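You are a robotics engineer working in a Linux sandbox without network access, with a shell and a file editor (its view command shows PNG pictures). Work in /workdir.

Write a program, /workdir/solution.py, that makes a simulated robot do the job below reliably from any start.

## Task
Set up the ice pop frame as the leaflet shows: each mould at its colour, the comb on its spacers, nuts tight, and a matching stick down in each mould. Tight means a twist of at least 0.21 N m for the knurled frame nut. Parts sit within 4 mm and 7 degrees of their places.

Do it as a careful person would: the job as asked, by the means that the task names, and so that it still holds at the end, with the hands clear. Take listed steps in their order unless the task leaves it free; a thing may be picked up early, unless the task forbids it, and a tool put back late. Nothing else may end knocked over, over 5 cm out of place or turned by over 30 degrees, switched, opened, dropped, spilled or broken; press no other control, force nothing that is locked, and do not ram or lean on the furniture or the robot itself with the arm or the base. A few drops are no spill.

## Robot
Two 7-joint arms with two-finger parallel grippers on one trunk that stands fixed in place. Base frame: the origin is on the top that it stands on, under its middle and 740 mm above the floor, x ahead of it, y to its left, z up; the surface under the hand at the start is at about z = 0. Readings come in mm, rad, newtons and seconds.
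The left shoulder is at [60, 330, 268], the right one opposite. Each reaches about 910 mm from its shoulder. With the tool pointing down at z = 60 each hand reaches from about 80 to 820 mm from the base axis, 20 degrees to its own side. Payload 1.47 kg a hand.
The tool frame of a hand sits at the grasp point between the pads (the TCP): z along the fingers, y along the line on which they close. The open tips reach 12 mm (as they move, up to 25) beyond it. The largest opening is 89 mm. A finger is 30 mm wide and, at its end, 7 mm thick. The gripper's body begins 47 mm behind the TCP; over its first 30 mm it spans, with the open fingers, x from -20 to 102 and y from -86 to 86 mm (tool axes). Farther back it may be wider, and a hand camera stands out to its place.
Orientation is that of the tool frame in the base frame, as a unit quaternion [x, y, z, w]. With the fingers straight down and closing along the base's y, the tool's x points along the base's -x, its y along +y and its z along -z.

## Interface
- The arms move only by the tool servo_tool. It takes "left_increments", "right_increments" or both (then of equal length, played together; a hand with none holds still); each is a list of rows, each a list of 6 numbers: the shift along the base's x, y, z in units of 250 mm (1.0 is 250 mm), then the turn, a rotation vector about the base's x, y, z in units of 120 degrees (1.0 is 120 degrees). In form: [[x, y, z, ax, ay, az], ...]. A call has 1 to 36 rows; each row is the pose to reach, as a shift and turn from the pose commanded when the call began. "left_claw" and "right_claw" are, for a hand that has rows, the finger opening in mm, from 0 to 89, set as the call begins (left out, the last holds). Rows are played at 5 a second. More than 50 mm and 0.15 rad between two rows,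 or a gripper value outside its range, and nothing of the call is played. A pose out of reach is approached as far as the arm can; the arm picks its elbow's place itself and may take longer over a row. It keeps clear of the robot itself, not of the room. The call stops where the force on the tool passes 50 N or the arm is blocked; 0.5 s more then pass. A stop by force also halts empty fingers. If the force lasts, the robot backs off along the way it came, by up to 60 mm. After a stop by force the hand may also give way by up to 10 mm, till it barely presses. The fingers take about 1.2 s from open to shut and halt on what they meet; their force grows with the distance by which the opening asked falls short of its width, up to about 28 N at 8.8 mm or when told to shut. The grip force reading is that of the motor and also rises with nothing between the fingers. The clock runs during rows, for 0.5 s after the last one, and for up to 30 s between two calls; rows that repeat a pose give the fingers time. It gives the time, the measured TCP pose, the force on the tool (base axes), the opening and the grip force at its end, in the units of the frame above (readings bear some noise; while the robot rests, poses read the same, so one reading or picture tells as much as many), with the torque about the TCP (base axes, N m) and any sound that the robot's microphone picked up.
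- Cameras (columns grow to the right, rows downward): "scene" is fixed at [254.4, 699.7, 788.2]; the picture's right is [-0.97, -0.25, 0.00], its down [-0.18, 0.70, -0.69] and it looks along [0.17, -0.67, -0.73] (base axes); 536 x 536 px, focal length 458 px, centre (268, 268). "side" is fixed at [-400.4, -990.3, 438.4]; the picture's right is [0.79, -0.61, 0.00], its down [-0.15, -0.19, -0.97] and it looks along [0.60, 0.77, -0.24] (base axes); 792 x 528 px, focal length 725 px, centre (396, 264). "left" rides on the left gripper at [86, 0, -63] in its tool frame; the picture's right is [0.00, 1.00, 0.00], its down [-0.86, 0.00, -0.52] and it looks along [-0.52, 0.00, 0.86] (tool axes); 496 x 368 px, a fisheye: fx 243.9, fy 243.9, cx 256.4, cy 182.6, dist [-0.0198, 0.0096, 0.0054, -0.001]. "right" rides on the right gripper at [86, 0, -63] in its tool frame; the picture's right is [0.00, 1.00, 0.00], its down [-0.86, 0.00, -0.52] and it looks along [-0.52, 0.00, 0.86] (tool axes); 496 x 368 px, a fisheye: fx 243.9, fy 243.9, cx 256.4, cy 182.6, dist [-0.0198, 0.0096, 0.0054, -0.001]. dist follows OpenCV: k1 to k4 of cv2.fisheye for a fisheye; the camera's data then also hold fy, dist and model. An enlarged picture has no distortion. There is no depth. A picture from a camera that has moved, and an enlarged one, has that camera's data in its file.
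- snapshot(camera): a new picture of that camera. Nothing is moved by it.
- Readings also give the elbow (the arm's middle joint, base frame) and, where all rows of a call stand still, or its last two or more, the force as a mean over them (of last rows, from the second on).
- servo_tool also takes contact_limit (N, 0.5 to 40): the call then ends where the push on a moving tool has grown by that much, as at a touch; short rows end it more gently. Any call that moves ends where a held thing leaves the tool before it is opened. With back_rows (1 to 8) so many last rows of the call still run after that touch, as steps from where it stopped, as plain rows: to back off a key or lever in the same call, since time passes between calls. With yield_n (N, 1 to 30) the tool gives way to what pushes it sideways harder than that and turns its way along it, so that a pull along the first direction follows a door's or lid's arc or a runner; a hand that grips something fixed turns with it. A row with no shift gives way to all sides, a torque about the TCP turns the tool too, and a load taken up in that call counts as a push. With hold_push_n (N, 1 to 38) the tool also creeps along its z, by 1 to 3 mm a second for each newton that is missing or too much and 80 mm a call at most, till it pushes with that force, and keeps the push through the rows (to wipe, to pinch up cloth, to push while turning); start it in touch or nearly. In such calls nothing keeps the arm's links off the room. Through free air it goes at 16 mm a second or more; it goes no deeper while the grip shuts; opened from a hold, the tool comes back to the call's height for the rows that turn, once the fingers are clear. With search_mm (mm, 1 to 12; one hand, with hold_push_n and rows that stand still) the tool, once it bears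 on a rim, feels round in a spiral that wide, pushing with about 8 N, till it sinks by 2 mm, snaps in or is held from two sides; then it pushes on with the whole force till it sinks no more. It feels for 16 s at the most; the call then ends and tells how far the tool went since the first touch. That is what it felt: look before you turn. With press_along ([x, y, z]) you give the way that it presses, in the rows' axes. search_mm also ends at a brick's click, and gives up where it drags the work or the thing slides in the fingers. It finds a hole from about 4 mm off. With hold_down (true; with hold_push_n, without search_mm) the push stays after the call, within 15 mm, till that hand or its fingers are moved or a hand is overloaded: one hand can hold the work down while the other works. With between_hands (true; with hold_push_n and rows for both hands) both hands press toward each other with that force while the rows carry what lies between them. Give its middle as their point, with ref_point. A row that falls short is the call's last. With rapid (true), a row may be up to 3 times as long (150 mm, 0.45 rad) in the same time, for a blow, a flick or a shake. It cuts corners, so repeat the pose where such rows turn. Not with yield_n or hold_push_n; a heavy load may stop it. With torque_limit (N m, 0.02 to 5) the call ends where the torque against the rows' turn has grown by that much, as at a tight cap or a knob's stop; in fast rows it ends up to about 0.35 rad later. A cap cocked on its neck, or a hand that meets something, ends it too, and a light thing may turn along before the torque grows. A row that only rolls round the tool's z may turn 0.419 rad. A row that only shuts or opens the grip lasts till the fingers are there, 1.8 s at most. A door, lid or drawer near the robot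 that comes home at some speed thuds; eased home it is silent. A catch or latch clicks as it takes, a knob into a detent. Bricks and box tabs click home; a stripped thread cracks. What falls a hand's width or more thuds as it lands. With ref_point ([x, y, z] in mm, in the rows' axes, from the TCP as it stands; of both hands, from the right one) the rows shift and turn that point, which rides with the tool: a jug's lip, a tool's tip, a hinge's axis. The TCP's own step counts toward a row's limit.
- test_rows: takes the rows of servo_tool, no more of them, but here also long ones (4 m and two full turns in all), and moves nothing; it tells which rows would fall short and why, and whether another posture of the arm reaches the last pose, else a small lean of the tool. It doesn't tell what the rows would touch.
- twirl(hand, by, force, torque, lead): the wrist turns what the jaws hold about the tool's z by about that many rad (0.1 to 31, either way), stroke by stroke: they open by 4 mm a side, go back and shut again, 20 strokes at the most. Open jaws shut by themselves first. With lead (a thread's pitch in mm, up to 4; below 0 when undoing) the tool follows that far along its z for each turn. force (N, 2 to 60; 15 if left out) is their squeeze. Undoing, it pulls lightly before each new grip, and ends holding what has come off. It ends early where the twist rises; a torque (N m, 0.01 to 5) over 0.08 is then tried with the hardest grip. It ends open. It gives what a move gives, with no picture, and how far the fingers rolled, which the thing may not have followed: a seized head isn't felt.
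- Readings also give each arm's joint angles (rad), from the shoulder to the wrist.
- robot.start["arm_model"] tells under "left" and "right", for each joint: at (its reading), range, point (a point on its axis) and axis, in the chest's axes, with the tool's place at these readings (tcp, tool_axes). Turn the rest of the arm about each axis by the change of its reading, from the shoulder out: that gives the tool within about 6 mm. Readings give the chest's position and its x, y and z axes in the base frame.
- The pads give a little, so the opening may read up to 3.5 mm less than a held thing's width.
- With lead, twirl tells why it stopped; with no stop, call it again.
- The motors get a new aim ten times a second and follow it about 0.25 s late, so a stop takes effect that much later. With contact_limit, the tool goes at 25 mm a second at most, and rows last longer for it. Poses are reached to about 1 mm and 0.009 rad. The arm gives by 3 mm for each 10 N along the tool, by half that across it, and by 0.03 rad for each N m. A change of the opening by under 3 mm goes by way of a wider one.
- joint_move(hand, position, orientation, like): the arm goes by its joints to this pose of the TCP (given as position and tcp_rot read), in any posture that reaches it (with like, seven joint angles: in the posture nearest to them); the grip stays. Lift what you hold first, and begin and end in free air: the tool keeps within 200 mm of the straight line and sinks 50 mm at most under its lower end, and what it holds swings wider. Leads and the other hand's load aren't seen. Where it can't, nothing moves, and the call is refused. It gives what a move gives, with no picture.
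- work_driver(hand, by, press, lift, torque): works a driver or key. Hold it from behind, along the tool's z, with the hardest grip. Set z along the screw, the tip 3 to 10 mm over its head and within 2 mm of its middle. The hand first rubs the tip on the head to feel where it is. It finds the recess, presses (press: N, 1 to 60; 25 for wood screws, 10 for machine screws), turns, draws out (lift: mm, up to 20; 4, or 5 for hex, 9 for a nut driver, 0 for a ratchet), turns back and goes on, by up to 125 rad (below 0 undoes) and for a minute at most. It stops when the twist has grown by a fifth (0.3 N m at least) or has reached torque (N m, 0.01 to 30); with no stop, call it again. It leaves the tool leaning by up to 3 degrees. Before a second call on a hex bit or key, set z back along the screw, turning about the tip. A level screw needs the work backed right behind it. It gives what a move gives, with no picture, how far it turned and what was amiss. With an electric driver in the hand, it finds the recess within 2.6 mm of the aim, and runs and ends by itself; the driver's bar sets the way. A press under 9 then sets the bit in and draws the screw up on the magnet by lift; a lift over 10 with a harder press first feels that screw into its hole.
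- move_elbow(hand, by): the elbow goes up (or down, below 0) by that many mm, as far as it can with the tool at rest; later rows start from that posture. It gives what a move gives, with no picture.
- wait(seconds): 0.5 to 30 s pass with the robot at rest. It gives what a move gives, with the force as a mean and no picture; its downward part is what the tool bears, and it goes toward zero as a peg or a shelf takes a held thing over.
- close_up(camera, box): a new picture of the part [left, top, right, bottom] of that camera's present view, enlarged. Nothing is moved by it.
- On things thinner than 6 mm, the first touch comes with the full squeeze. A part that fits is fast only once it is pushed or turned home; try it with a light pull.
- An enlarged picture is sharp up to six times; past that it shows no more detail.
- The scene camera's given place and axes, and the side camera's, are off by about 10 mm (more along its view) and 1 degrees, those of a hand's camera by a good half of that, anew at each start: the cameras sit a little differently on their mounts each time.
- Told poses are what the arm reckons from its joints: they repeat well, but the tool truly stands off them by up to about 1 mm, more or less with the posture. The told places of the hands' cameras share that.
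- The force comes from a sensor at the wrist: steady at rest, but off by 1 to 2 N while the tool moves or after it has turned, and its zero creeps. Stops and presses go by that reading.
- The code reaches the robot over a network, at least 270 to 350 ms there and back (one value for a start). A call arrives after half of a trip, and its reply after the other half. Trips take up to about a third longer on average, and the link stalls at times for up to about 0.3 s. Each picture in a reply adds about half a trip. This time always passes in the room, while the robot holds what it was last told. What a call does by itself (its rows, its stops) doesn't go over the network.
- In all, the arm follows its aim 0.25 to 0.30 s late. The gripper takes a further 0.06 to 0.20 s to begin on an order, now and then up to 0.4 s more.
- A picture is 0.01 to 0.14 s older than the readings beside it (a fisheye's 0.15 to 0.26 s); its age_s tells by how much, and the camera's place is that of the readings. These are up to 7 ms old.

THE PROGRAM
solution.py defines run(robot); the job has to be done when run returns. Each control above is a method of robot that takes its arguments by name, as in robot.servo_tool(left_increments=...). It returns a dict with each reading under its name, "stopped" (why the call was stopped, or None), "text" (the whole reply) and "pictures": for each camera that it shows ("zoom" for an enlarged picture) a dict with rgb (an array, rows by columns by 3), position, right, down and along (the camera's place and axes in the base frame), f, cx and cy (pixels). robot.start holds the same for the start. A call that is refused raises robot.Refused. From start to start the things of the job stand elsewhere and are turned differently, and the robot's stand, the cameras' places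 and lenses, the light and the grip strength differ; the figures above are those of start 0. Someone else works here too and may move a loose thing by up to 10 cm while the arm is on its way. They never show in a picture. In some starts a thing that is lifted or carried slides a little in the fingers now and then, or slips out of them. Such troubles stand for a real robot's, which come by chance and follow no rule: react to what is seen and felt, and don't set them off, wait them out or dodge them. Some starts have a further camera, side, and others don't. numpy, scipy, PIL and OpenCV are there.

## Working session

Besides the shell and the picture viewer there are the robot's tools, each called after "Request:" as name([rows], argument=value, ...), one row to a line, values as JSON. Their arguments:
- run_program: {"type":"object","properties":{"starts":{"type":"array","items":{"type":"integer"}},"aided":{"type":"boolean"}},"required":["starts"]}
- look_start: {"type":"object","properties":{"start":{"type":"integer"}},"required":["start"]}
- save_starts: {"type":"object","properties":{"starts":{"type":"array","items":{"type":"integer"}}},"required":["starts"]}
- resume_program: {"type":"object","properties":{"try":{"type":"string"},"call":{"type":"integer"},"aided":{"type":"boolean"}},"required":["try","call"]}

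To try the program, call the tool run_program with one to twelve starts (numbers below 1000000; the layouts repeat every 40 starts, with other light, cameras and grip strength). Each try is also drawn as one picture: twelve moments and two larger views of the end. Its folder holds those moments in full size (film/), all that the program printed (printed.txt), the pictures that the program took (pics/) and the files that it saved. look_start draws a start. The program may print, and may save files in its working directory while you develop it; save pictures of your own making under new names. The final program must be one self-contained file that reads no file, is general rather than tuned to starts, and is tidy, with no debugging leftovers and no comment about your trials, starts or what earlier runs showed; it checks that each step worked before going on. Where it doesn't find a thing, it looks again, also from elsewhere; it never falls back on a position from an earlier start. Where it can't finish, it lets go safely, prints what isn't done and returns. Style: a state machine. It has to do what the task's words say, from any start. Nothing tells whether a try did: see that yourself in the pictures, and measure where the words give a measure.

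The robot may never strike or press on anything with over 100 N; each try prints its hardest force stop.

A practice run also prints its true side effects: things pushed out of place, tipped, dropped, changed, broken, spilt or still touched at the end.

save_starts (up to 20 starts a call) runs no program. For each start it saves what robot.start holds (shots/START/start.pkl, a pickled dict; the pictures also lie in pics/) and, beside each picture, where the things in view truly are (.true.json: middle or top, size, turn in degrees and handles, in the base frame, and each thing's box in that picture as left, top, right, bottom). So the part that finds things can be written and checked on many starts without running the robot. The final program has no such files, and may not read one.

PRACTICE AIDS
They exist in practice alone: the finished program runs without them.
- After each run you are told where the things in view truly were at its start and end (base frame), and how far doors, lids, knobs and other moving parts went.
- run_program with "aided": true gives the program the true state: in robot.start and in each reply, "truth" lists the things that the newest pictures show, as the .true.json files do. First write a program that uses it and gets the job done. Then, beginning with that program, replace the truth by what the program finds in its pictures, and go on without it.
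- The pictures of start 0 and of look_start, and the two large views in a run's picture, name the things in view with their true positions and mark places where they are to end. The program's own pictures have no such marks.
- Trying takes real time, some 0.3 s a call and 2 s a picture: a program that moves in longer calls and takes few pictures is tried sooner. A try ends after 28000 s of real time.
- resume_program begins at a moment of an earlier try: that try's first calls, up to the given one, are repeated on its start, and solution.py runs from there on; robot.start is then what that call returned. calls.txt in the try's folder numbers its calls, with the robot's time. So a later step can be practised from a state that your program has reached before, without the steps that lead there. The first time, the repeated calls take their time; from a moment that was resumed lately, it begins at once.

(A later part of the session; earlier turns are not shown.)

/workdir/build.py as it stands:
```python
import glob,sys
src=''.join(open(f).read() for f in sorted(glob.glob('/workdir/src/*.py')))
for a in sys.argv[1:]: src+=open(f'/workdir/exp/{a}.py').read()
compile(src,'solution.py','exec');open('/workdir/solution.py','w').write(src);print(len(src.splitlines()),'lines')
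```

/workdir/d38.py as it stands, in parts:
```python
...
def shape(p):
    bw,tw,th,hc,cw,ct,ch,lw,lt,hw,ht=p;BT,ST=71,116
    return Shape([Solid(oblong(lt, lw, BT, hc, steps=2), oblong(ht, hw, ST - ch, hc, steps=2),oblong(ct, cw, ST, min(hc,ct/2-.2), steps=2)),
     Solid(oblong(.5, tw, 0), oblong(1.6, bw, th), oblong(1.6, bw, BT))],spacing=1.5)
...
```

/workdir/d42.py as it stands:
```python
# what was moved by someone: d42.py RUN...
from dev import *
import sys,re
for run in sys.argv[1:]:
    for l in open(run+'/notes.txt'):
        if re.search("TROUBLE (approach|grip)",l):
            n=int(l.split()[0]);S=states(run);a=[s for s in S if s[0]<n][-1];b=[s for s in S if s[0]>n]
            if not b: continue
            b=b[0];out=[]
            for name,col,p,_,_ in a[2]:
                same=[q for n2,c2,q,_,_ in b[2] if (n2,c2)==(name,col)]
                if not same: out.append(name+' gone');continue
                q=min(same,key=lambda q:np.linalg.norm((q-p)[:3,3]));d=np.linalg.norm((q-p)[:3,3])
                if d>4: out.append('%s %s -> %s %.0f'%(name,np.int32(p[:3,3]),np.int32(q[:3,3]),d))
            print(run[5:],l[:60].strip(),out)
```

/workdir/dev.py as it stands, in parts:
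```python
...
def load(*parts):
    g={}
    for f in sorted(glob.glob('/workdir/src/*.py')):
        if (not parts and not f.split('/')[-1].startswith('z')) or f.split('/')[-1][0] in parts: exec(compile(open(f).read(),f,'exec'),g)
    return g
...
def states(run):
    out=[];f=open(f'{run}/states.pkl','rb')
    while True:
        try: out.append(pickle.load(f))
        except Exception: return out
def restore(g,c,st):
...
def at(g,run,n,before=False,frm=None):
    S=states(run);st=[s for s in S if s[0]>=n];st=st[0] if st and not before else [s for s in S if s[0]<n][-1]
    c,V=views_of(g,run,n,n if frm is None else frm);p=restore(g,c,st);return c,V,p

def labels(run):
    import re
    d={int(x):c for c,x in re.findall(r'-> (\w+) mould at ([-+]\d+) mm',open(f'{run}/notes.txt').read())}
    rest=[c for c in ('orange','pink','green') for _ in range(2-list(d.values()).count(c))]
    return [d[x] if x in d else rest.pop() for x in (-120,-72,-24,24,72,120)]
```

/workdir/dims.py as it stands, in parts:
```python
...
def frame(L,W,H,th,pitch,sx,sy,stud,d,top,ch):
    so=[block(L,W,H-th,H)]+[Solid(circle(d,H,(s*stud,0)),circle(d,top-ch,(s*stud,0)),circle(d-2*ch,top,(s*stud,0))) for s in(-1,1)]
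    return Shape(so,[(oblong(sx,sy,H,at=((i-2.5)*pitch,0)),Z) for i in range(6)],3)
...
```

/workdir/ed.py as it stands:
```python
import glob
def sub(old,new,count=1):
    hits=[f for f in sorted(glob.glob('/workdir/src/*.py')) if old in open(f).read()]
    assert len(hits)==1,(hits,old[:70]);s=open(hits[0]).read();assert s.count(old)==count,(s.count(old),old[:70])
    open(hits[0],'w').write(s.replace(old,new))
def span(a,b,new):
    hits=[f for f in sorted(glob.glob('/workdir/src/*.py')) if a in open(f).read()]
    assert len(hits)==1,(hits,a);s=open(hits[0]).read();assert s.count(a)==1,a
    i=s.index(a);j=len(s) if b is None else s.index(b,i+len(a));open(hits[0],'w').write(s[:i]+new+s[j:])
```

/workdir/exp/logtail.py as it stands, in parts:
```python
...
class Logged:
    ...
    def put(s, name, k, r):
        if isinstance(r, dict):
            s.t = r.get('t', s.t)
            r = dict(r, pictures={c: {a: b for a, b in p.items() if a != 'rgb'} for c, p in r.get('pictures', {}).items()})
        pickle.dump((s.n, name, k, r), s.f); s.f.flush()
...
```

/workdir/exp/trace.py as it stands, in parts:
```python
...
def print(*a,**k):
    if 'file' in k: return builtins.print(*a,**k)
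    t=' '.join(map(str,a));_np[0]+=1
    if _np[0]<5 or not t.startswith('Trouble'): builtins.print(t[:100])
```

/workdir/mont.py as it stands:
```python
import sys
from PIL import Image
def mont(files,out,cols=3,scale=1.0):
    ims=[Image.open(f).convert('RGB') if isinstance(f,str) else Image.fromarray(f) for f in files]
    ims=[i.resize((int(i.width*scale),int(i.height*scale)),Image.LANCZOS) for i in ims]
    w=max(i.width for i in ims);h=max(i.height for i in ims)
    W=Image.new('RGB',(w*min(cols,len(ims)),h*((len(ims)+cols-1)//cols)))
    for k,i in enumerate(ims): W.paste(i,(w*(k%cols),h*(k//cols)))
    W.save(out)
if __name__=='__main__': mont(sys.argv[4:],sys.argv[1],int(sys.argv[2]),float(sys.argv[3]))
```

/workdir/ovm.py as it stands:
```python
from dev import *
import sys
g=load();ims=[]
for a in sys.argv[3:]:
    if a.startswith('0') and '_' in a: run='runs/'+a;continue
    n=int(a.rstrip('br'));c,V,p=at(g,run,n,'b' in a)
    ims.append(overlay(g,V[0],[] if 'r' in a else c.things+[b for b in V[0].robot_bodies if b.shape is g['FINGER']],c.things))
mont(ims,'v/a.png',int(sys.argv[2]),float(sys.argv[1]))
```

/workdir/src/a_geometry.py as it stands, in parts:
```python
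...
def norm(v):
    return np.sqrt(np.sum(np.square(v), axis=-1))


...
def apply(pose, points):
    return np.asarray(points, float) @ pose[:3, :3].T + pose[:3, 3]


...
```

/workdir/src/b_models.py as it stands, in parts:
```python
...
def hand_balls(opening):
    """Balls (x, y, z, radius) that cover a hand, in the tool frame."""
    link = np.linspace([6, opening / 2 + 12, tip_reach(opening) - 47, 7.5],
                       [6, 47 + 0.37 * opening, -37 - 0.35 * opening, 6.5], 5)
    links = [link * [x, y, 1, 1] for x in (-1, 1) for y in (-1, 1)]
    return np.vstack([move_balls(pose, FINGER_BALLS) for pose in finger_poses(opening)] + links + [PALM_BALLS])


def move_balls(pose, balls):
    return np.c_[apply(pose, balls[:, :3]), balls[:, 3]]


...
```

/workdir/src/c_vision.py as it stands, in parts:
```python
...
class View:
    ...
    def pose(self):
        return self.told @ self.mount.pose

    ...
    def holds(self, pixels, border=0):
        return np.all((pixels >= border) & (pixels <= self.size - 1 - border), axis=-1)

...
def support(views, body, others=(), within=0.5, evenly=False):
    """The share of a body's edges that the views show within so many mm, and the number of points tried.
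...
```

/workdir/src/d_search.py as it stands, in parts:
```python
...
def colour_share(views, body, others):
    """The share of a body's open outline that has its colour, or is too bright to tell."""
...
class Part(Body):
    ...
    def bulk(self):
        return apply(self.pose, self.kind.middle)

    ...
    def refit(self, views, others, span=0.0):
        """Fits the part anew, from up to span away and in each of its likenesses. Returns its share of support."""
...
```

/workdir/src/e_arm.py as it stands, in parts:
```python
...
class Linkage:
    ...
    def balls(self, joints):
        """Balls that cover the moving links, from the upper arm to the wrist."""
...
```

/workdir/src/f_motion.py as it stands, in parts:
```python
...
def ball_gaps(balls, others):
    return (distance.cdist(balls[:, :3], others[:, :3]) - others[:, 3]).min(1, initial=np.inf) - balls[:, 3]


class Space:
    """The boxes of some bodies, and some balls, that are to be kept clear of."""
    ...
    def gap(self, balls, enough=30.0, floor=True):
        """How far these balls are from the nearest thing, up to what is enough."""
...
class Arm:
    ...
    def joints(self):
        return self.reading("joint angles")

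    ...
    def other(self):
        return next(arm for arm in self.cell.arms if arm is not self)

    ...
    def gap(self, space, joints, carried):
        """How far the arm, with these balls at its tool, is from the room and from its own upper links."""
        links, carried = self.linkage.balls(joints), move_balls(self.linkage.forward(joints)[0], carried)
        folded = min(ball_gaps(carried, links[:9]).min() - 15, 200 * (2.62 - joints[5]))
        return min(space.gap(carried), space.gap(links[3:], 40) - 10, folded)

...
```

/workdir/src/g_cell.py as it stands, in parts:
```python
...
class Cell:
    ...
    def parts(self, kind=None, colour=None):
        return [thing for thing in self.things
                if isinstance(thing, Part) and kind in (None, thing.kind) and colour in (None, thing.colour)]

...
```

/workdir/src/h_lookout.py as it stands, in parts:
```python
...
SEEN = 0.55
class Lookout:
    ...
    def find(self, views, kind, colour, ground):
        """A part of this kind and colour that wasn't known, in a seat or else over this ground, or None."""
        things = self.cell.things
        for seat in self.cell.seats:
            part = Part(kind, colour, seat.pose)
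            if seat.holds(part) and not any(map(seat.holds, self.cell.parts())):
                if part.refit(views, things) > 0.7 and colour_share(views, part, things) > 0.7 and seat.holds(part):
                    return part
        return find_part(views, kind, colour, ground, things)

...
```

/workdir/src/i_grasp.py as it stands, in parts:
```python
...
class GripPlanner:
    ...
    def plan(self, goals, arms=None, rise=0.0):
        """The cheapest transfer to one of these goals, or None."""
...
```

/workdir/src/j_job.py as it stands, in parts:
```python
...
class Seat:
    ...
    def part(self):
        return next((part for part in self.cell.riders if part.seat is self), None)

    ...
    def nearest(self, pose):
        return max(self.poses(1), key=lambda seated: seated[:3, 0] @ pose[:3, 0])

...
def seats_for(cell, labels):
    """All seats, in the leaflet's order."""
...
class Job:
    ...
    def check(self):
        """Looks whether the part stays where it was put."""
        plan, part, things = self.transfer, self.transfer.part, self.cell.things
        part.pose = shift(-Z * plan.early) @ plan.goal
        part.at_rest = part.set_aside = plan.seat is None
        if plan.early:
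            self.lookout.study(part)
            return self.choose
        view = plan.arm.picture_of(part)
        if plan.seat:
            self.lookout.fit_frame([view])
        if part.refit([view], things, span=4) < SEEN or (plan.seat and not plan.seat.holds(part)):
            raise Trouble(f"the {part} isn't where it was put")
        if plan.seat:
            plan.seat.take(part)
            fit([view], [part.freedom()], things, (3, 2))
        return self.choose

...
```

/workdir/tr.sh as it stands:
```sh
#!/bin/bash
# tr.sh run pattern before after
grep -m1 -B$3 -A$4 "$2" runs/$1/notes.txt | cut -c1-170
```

```bash
cd /workdir && python3 - <<'E'
from ed import *
sub('''                if part.refit(views, things) > 0.7 and colour_share(views, part, things) > 0.7 and seat.holds(part):
                    return part''','''                share = min(part.refit(views, things), colour_share(views, part, things))
                shown = support(views, part, things)[1] / len(part.shape.points)
                if share > 0.7 and shown > 0.08 and seat.holds(part):
                    return part''')
E
python3 build.py logtail trace; python3 d42.py runs/038_start{206,214,215,217,221} 2>&1 | cut -c1-200; ./tr.sh 038_start219 "met something" 4 8;  ./tr.sh 038_start203 "comb slipped" 3 24 | grep -v "frame True"; for s in 214 215; do ./tr.sh 038_start$s "where it was put" 4 0; done
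```

```text
2493 lines
038_start206 295   640 TROUBLE approach the yellow nut isn't where it was ['NUT [  59 -217    0] -> [  73 -158    0] 60']
038_start214 245   429 TROUBLE approach the yellow nut isn't where it was ['NUT [ 16 206   0] -> [ 56 255   0] 64']
038_start215 266   622 TROUBLE approach the yellow nut isn't where it was ['NUT [ -27 -256    0] -> [  41 -253    0] 69']
038_start217 249   430 TROUBLE approach the yellow nut isn't where it was ['NUT [ 233 -234    0] -> [ 184 -250    0] 52']
038_start221 314   653 TROUBLE approach the yellow nut isn't where it was ['NUT [372 536   0] -> [434 585   0] 80']
197   345 TROUBLE travel the left hand would fall short
197   345 == white spacer (154.1 -234.3 -0.0|-0.0 -0.0 -124.5) right w20/34 p-20 r0 cost 7.8 -> white spacer at +170 mm cpu 0.7
203   358     refit white spacer [0.0 -0.6 -0.0|0.0 0.0 0.0] 0.98
204   362 stopped servo_tool stopped in row 4 (right hand): the force on the tool changed by as much as was asked; the commanded pose now lies on the row's line, as far a
204   362 TROUBLE grip the fingers met something on the way to the white spacer
217   384     frame True [0.0 -0.2 0.8|-0.0 -0.0 -0.1] 0.92 1052
217   384   recover cpu 0.9
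217   384 == white spacer (154.0 -235.2 0.0|0.0 -0.0 -8.1) left w20/34 p-10 r0 cost 11.7 -> white spacer at +170 mm cpu 1.6
225   400     refit white spacer [-0.3 0.7 0.0|0.0 0.0 -0.0] 0.95
227   406   grip 19.6 [ 0.2 -0.1  0. ]
234   412     load [-0.6 0.0 -0.6|0.2 0.3 -0.0] 0.87 258
234   412     frame True [-0.2 0.6 -0.3|0.0 -0.0 0.0] 0.92 201
235   417   lower [0.5 0.0 0.3|-0.3 0.0 -0.2] [ 0.1 -0.6  2. ] [ 0.02 -0.03  0.01]
233   418     refit blue comb [-0.2 -0.6 -0.0|0.0 -0.0 0.0] 1.01
235   423   grip 36.0 [ 0.  -0.3  0. ]
239   429 stopped servo_tool stopped in row 10 (left hand): the held thing left the tool; the commanded pose is now the measured one
240   432 TROUBLE travel the blue comb slipped out of the fingers
240   432 TROUBLE carry the blue comb slipped out of the fingers
252   449   recover cpu 1.1
252   449 == blue comb (277.0 142.4 0.0|0.0 -0.0 -93.9) right w40/40 p22 r0 cost 6.8 -> (223.1 146.0 0.0|0.0 -0.0 -93.9) cpu 1.1
259   465     refit blue comb [0.4 0.2 -0.0|0.0 -0.0 -0.1] 0.84
260   469   grip 41.2 [-0.2  0.4 -0.1]
264   474     refit blue comb [1.5 -0.4 -0.0|-0.0 0.0 0.0] 0.72
264   474 == blue comb (224.7 145.6 0.0|0.0 -0.0 -93.9) right w36/50 p0 r0 cost 1.3 -> blue comb at +0 mm cpu 0.0
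269   480     refit blue comb [-0.7 -0.7 -0.0|0.0 -0.0 0.0] 0.98
271   486   grip 36.0 [-0.1  0.3  0.3]
278   492     load [-0.6 -0.4 1.3|0.1 -0.1 -0.0] 0.94 840
279   497 stopped servo_tool stopped in row 7 (right hand): the force on the tool changed by as much as was asked; the commanded pose now lies on the row's line, as far a
279   497   lower [0.2 1.7 26.8|0.0 -0.2 -0.1] [-0.3 -0.5  1.4] [-0.06  0.06 -0.06]
281   508 stopped servo_tool stopped in row 7 (right hand): it sank and bears again, or is held from two sides; the commanded pose is now the measured one
281   508   feel [0.0 0.0 -1.4|0.0 0.0 0.0] [-0.2  0.1  1.4] [ 0.07  0.04 -0.01]
282   509   lower [-0.1 -0.0 -1.4|-0.1 -0.1 0.0] [-0.2  0.1 -0.3] [-0.09  0.01 -0.02]
285   512     refit blue comb [-0.1 -1.5 0.6|1.3 -1.2 -0.2] 0.50
285   512 TROUBLE check the blue comb isn't where it was put
329   595   recover cpu 13.5
329   595 == yellow nut (87.9 -74.6 0.0|0.0 -0.0 -129.3) left w28/42 p0 r0 cost 3.5 -> yellow nut at +170 mm cpu 1.1
337   608     refit yellow nut [-0.2 -1.2 0.0|0.0 0.0 -0.0] 0.80
347   790     frame True [-0.0 1.4 0.2|-0.0 0.0 -0.1] 1.00 23
348   798   lower [-0.4 -0.3 -0.9|0.1 0.0 0.3] [0.2 0.2 0.1] [-0.03  0.03 -0.01]
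351   801     frame True [0.0 0.0 -0.0|0.0 0.0 0.0] 0.00 0
351   801     refit green stick [-2.5 -2.1 -3.5|-0.5 0.5 -1.3] 0.84
351   801 TROUBLE check the green stick isn't where it was put
430  1044     frame True [-0.1 -0.1 0.2|-0.0 -0.0 -0.0] 0.99 167
431  1052   lower [0.7 0.7 -0.3|0.2 -0.0 -0.0] [0.6 0.2 1.4] [-0.01  0.    0.  ]
434  1055     frame True [0.2 -0.0 0.1|-0.0 -0.0 0.0] 0.96 137
434  1055     refit green stick [-0.2 8.7 -2.4|3.1 0.2 0.5] 0.78
434  1055 TROUBLE check the green stick isn't where it was put
```

```bash
cd /workdir && python3 lg.py runs/038_start219 200 207 | cut -c1-220; python3 ovm.py 0.5 4 038_start219 203 038_start203 278 285 038_start215 434 && echo ok; sed -n '/^278/,/^285/p' runs/038_start203/notes.txt | grep frame
```

```text
200 356.2 servo_tool right {} rows 32 err [-0.3 -0.2  0. ] [0.1 0.  0.3] pos [173.7, -224.9, 73.9] F [-0.6, -0.1, 0.2] M [0.0, -0.08, -0.01] g 34.4 0.0 
201 358.1 joint_move right {}  pos [173.7, -224.9, 73.7] F [-0.2, -0.1, 0.4] M [0.0, -0.04, -0.02] g 34.4 0.1 
202 test_rows right 
203 close_up right 
204 361.9 servo_tool right {'contact_limit': 5} rows 4 err [2.6 0.5 7.3] [ 0.1 -0.  -0.3] pos [162.0, -231.9, 36.3] F [0.1, -0.2, 0.2] M [0.04, 0.01, -0.01] g 34.4 0.0 stopped in row 4 (right hand): the force on the tool
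205 364.2 wait right {'seconds': 1.5}  pos [162.1, -231.8, 36.4] F [0.1, -0.2, 0.2] M [0.01, 0.01, -0.01] g 34.4 0.0 
206 367.1 servo_tool right {'contact_limit': 10} rows 2 err [ 0.1  0.6 -0. ] [0. 0. 0.] pos [177.7, -224.0, 83.4] F [-0.3, 0.0, 0.0] M [0.0, -0.04, 0.01] g 34.4 0.0 
207 test_rows right 
ok
278   492     frame True [0.2 1.2 -0.2|-0.0 0.0 -0.0] 0.98 179
285   512     frame True [-0.3 -2.4 -0.1|0.0 0.0 -0.0] 0.97 285
```

View /workdir/v/a.png

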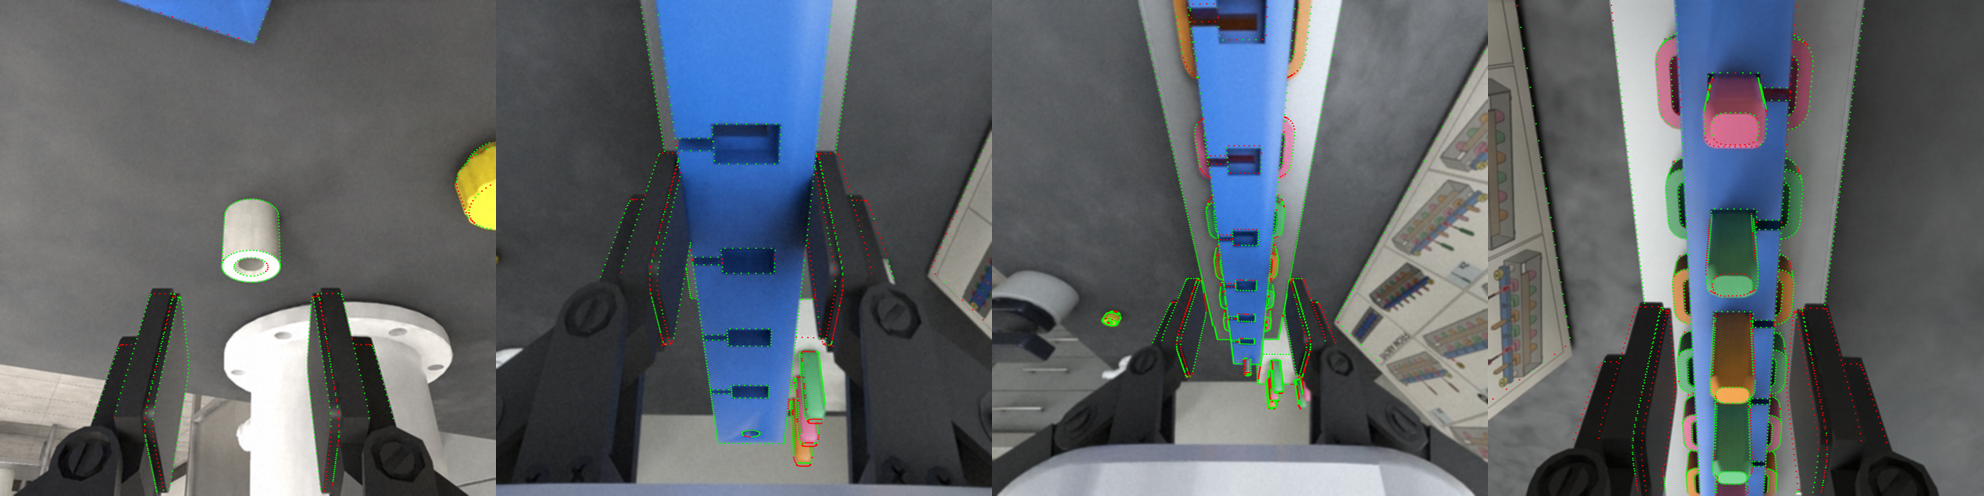

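```bash
cd /workdir && cat > d50.py <<'E'
from dev import *
import sys
g=load();globals().update(g)
run,n,h=sys.argv[1],int(sys.argv[2]),int(sys.argv[3])
c,V,p=at(g,run,n);a=c.arms[h]
print(a.joints.round(2),a.linkage.shoulder.round(),a.pose[:3].round(2).tolist())
hb=move_balls(a.pose,hand_balls(a.opening));lb=a.linkage.balls(a.joints)
for b in c.things+c.trunk:
    if b is p: continue
    S=Space([b]);gs=[S.gap(x[None],floor=False) for x in hb];gl=[S.gap(x[None],floor=False) for x in lb[3:]]
    if min(gs+gl)<25: print([k for k,v in g.items() if v is b.shape],round(min(gs),1),hand_balls(a.opening)[np.argmin(gs)].round(),round(min(gl),1),np.argmin(gl)+3)
d=ball_gaps(hb,c.trunk_balls);print('trunk balls',d.min().round(1),hand_balls(a.opening)[d.argmin()].round(),hb[d.argmin()].round())
d=ball_gaps(hb,lb[:9]);print('own links',d.min().round(1),hand_balls(a.opening)[d.argmin()].round())
d=ball_gaps(a.balls(a.joints),a.other.balls(a.other.joints));print('other',d.min().round(1))
d=ball_gaps(lb[9:],c.trunk_balls);print('links-trunk',d.round())
E
python3 d50.py runs/038_start219 204 1; cat src/e_arm.py | sed -n 1,70p | grep -n -A12 "def balls"
```

```text
[ 0.65 -0.47  0.02  3.09  0.12  0.86  0.14] [  60. -330.  268.] [[0.85, 0.43, -0.31, 162.0], [0.4, -0.9, -0.14, -231.9], [-0.34, -0.0, -0.94, 36.3]]
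['FRAME'] 9.1 [ 86.   0. -63.  20.] 30.0 3
['SPACER'] 6.9 [ -4. -21.  21.   4.] 30.0 3
['COLUMN'] 22.8 [-11.  21.  21.   4.] 30.0 13
trunk balls 65.6 [-11.  21.  21.   4.] [ 155. -258.   21.    4.]
own links 115.5 [ -38.    0. -112.   20.]
other 267.6
links-trunk [93. 62. 59. 63. 55.]
56:    def balls(self, joints):
57-        """Balls that cover the moving links, from the upper arm to the wrist."""
58-        _, p, a = self.forward(joints)
59-        _, side, up, elbow, out, wrist, _ = a * self.sense
60-        return np.array([[*centre, radius] for centre, radius in [
61-            (p[1] + 70 * side, 55), (p[1] + 70 * up + 70 * side, 52), (p[1] + 135 * up + 45 * side, 58),
62-            (p[1] + 190 * up, 52), (p[2] - 50 * up - 45 * elbow, 58), (p[3], 52), (p[3] - 72 * elbow, 55),
63-            (p[4] - 290 * out - 60 * elbow, 55), (p[4] - 235 * out - 25 * elbow, 55), (p[4] - 180 * out, 48),
64-            (p[4] - 125 * out - 35 * wrist, 48), (p[4] - 65 * out - 65 * wrist, 42), (p[4] - 60 * wrist, 45),
65-            (p[4], 48)]])
66-
67-    def column(self):
68-        """Balls that cover the column under the shoulder, from the plugs at its foot upward."""
```

```bash
cd /workdir && cat > d51.py <<'E'
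# at each check of a seated part: the fit at rest against the free fit
from dev import *
import sys
g=load();globals().update(g)
def one(run):
    out=[];S=states(run)
    for st in S:
        if st[1]!='check' or st[4] is None: continue
        c,V,p=at(g,run,st[0])
        if not V: continue
        p=restore(g,c,st)
        if not p.seat: continue
        c.seats=seats_for(c,labels(run))
        for q in c.parts():
            if q.seat: q.seat=min((s for s in c.seats if s.kind is q.kind),key=lambda s:norm(apply(c.frame.pose,X*s.x)[:2]-q.bulk[:2]))
        s=p.seat;z=p.pose[2,3];put=s.nearest(p.pose);put[2,3]=z;r=[]
        for rest in (True,False):
            p.pose,p.at_rest=put,rest;sh=p.refit(V,c.things,span=4);r+=[sh,norm(p.bulk-apply(put,p.kind.middle)),sh>=SEEN and s.holds(p)]
        out.append((run[-3:],st[0],p.kind.name,*r))
    return out
from multiprocessing import Pool
with Pool(2) as P: R=sum(P.map(one,sys.argv[1:]),[])
for k in 'mould spacer comb nut stick'.split():
    A=np.array([r[3:] for r in R if r[2]==k],float);print(k,len(A),'rest share',np.percentile(A[:,0],[0,10,50]).round(2),'off',np.percentile(A[:,1],[50,90,100]).round(1),'ok',A[:,2].mean().round(2),'| free',np.percentile(A[:,3],[0,10,50]).round(2),np.percentile(A[:,4],[50,90,100]).round(1),A[:,5].mean().round(2),'either',A[:,[2,5]].max(1).mean())
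E
timeout 570 python3 d51.py runs/038_start2{03,06,14,15,16,17,18,19}
```

```text
mould 48 rest share [1.   1.01 1.02] off [0.6 0.8 1. ] ok 1.0 | free [1.   1.01 1.02] [0.5 0.8 0.9] 1.0 either 1.0
spacer 16 rest share [0.91 0.93 0.97] off [0.6 0.7 0.8] ok 1.0 | free [0.94 0.94 0.97] [0.9 1.4 1.7] 1.0 either 1.0
comb 7 rest share [0.97 0.98 0.99] off [0.7 1.  1.1] ok 1.0 | free [0.99 0.99 0.99] [0.7 1.1 1.1] 1.0 either 1.0
nut 49 rest share [0.73 0.8  0.88] off [0.2 0.4 0.8] ok 1.0 | free [0.87 0.92 0.96] [2.4 3.2 3.5] 1.0 either 1.0
stick 46 rest share [0.65 0.68 0.78] off [0.5 0.7 1.6] ok 1.0 | free [0.64 0.66 0.75] [1.2 2.1 2.8] 1.0 either 1.0
```

```bash
cd /workdir && python3 - <<'E'
from ed import *
sub('''        part.at_rest = part.set_aside = plan.seat is None
''','''        part.at_rest, part.set_aside = True, plan.seat is None
''')
E
python3 build.py logtail trace; for s in 203 206 214 215 216 217 218 219 221 222 223 224; do echo -n "$s: "; grep -c "rose to the torque" runs/038_start$s/notes.txt | tr '\n' ' '; grep "  feel" runs/038_start$s/notes.txt | wc -l; done | tr '\n' ';'; grep -B3 "  feel" runs/038_*/notes.txt | grep lower | cut -c1-130; grep -B9 "  feel" runs/038_*/notes.txt | grep "==" | cut -c1-150
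```

```text
2493 lines
203: 2 2;206: 2 0;214: 2 2;215: 2 0;216: 2 0;217: 2 1;218: 2 0;219: 2 0;221: 2 0;222: 2 0;223: 2 1;224: 2 0;runs/038_start203/notes.txt-279   497   lower [0.2 1.7 26.8|0.0 -0.2 -0.1] [-0.3 -0.5  1.4] [-0.06  0.06 -0.06]
runs/038_start203/notes.txt-503  1161   lower [0.1 -2.5 5.8|-0.3 0.1 -0.1] [ 0.2 -2.9  1.2] [-0.13 -0.01 -0.03]
runs/038_start214/notes.txt-206   364   lower [0.5 -0.7 32.0|-0.2 -0.3 -0.1] [0.1 0.2 0.5] [-0.04  0.02  0.01]
runs/038_start214/notes.txt-389   859   lower [0.0 -0.4 6.6|0.1 0.3 0.2] [-0.3 -0.3  0. ] [-0.04  0.03  0.02]
runs/038_start217/notes.txt-317   675   lower [-0.1 0.1 6.7|0.0 -0.0 0.1] [-0.3  0.7 -0.4] [ 0.03 -0.03  0.01]
runs/038_start223/notes.txt-296   638   lower [0.1 -0.6 6.0|0.1 0.2 0.2] [-0.7 -0.3 -0.2] [-0.04 -0.01 -0.02]
runs/038_start203/notes.txt-264   474 == blue comb (224.7 145.6 0.0|0.0 -0.0 -93.9) right w36/50 p0 r0 cost 1.3 -> blue comb at +0 mm cpu 0.0
runs/038_start203/notes.txt-487  1128 == orange stick (405.0 4.7 6.1|-42.5 90.0 0.0) left w16/30 p-70 r0 cost 29.4 -> orange stick at -120 mm cpu 0.1
runs/038_start214/notes.txt-183   325 == white spacer (5.9 -99.6 0.0|0.0 0.0 141.7) left w20/34 p-10 r0 cost 9.6 -> white spacer at +170 mm cpu 0.5
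runs/038_start214/notes.txt-375   839 == yellow nut (-6.6 228.0 0.0|0.0 -0.0 -169.1) left w28/42 p-30 r0 cost 13.4 -> yellow nut at -170 mm cpu 1.2
runs/038_start217/notes.txt-298   639 == yellow nut (200.3 327.1 0.0|-0.0 -0.0 154.3) right w28/42 p-10 r0 cost 5.2 -> yellow nut at -170 mm cpu 0.6
runs/038_start217/notes.txt-302   650 == yellow nut (200.3 327.1 0.0|-0.0 -0.0 154.3) left w28/42 p-20 r0 cost 7.4 -> yellow nut at -170 mm cpu 1.1
runs/038_start223/notes.txt-276   601 == yellow nut (74.4 225.4 0.0|0.0 0.0 163.0) right w28/42 p-20 r0 cost 9.7 -> yellow nut at -170 mm cpu 0.5
```

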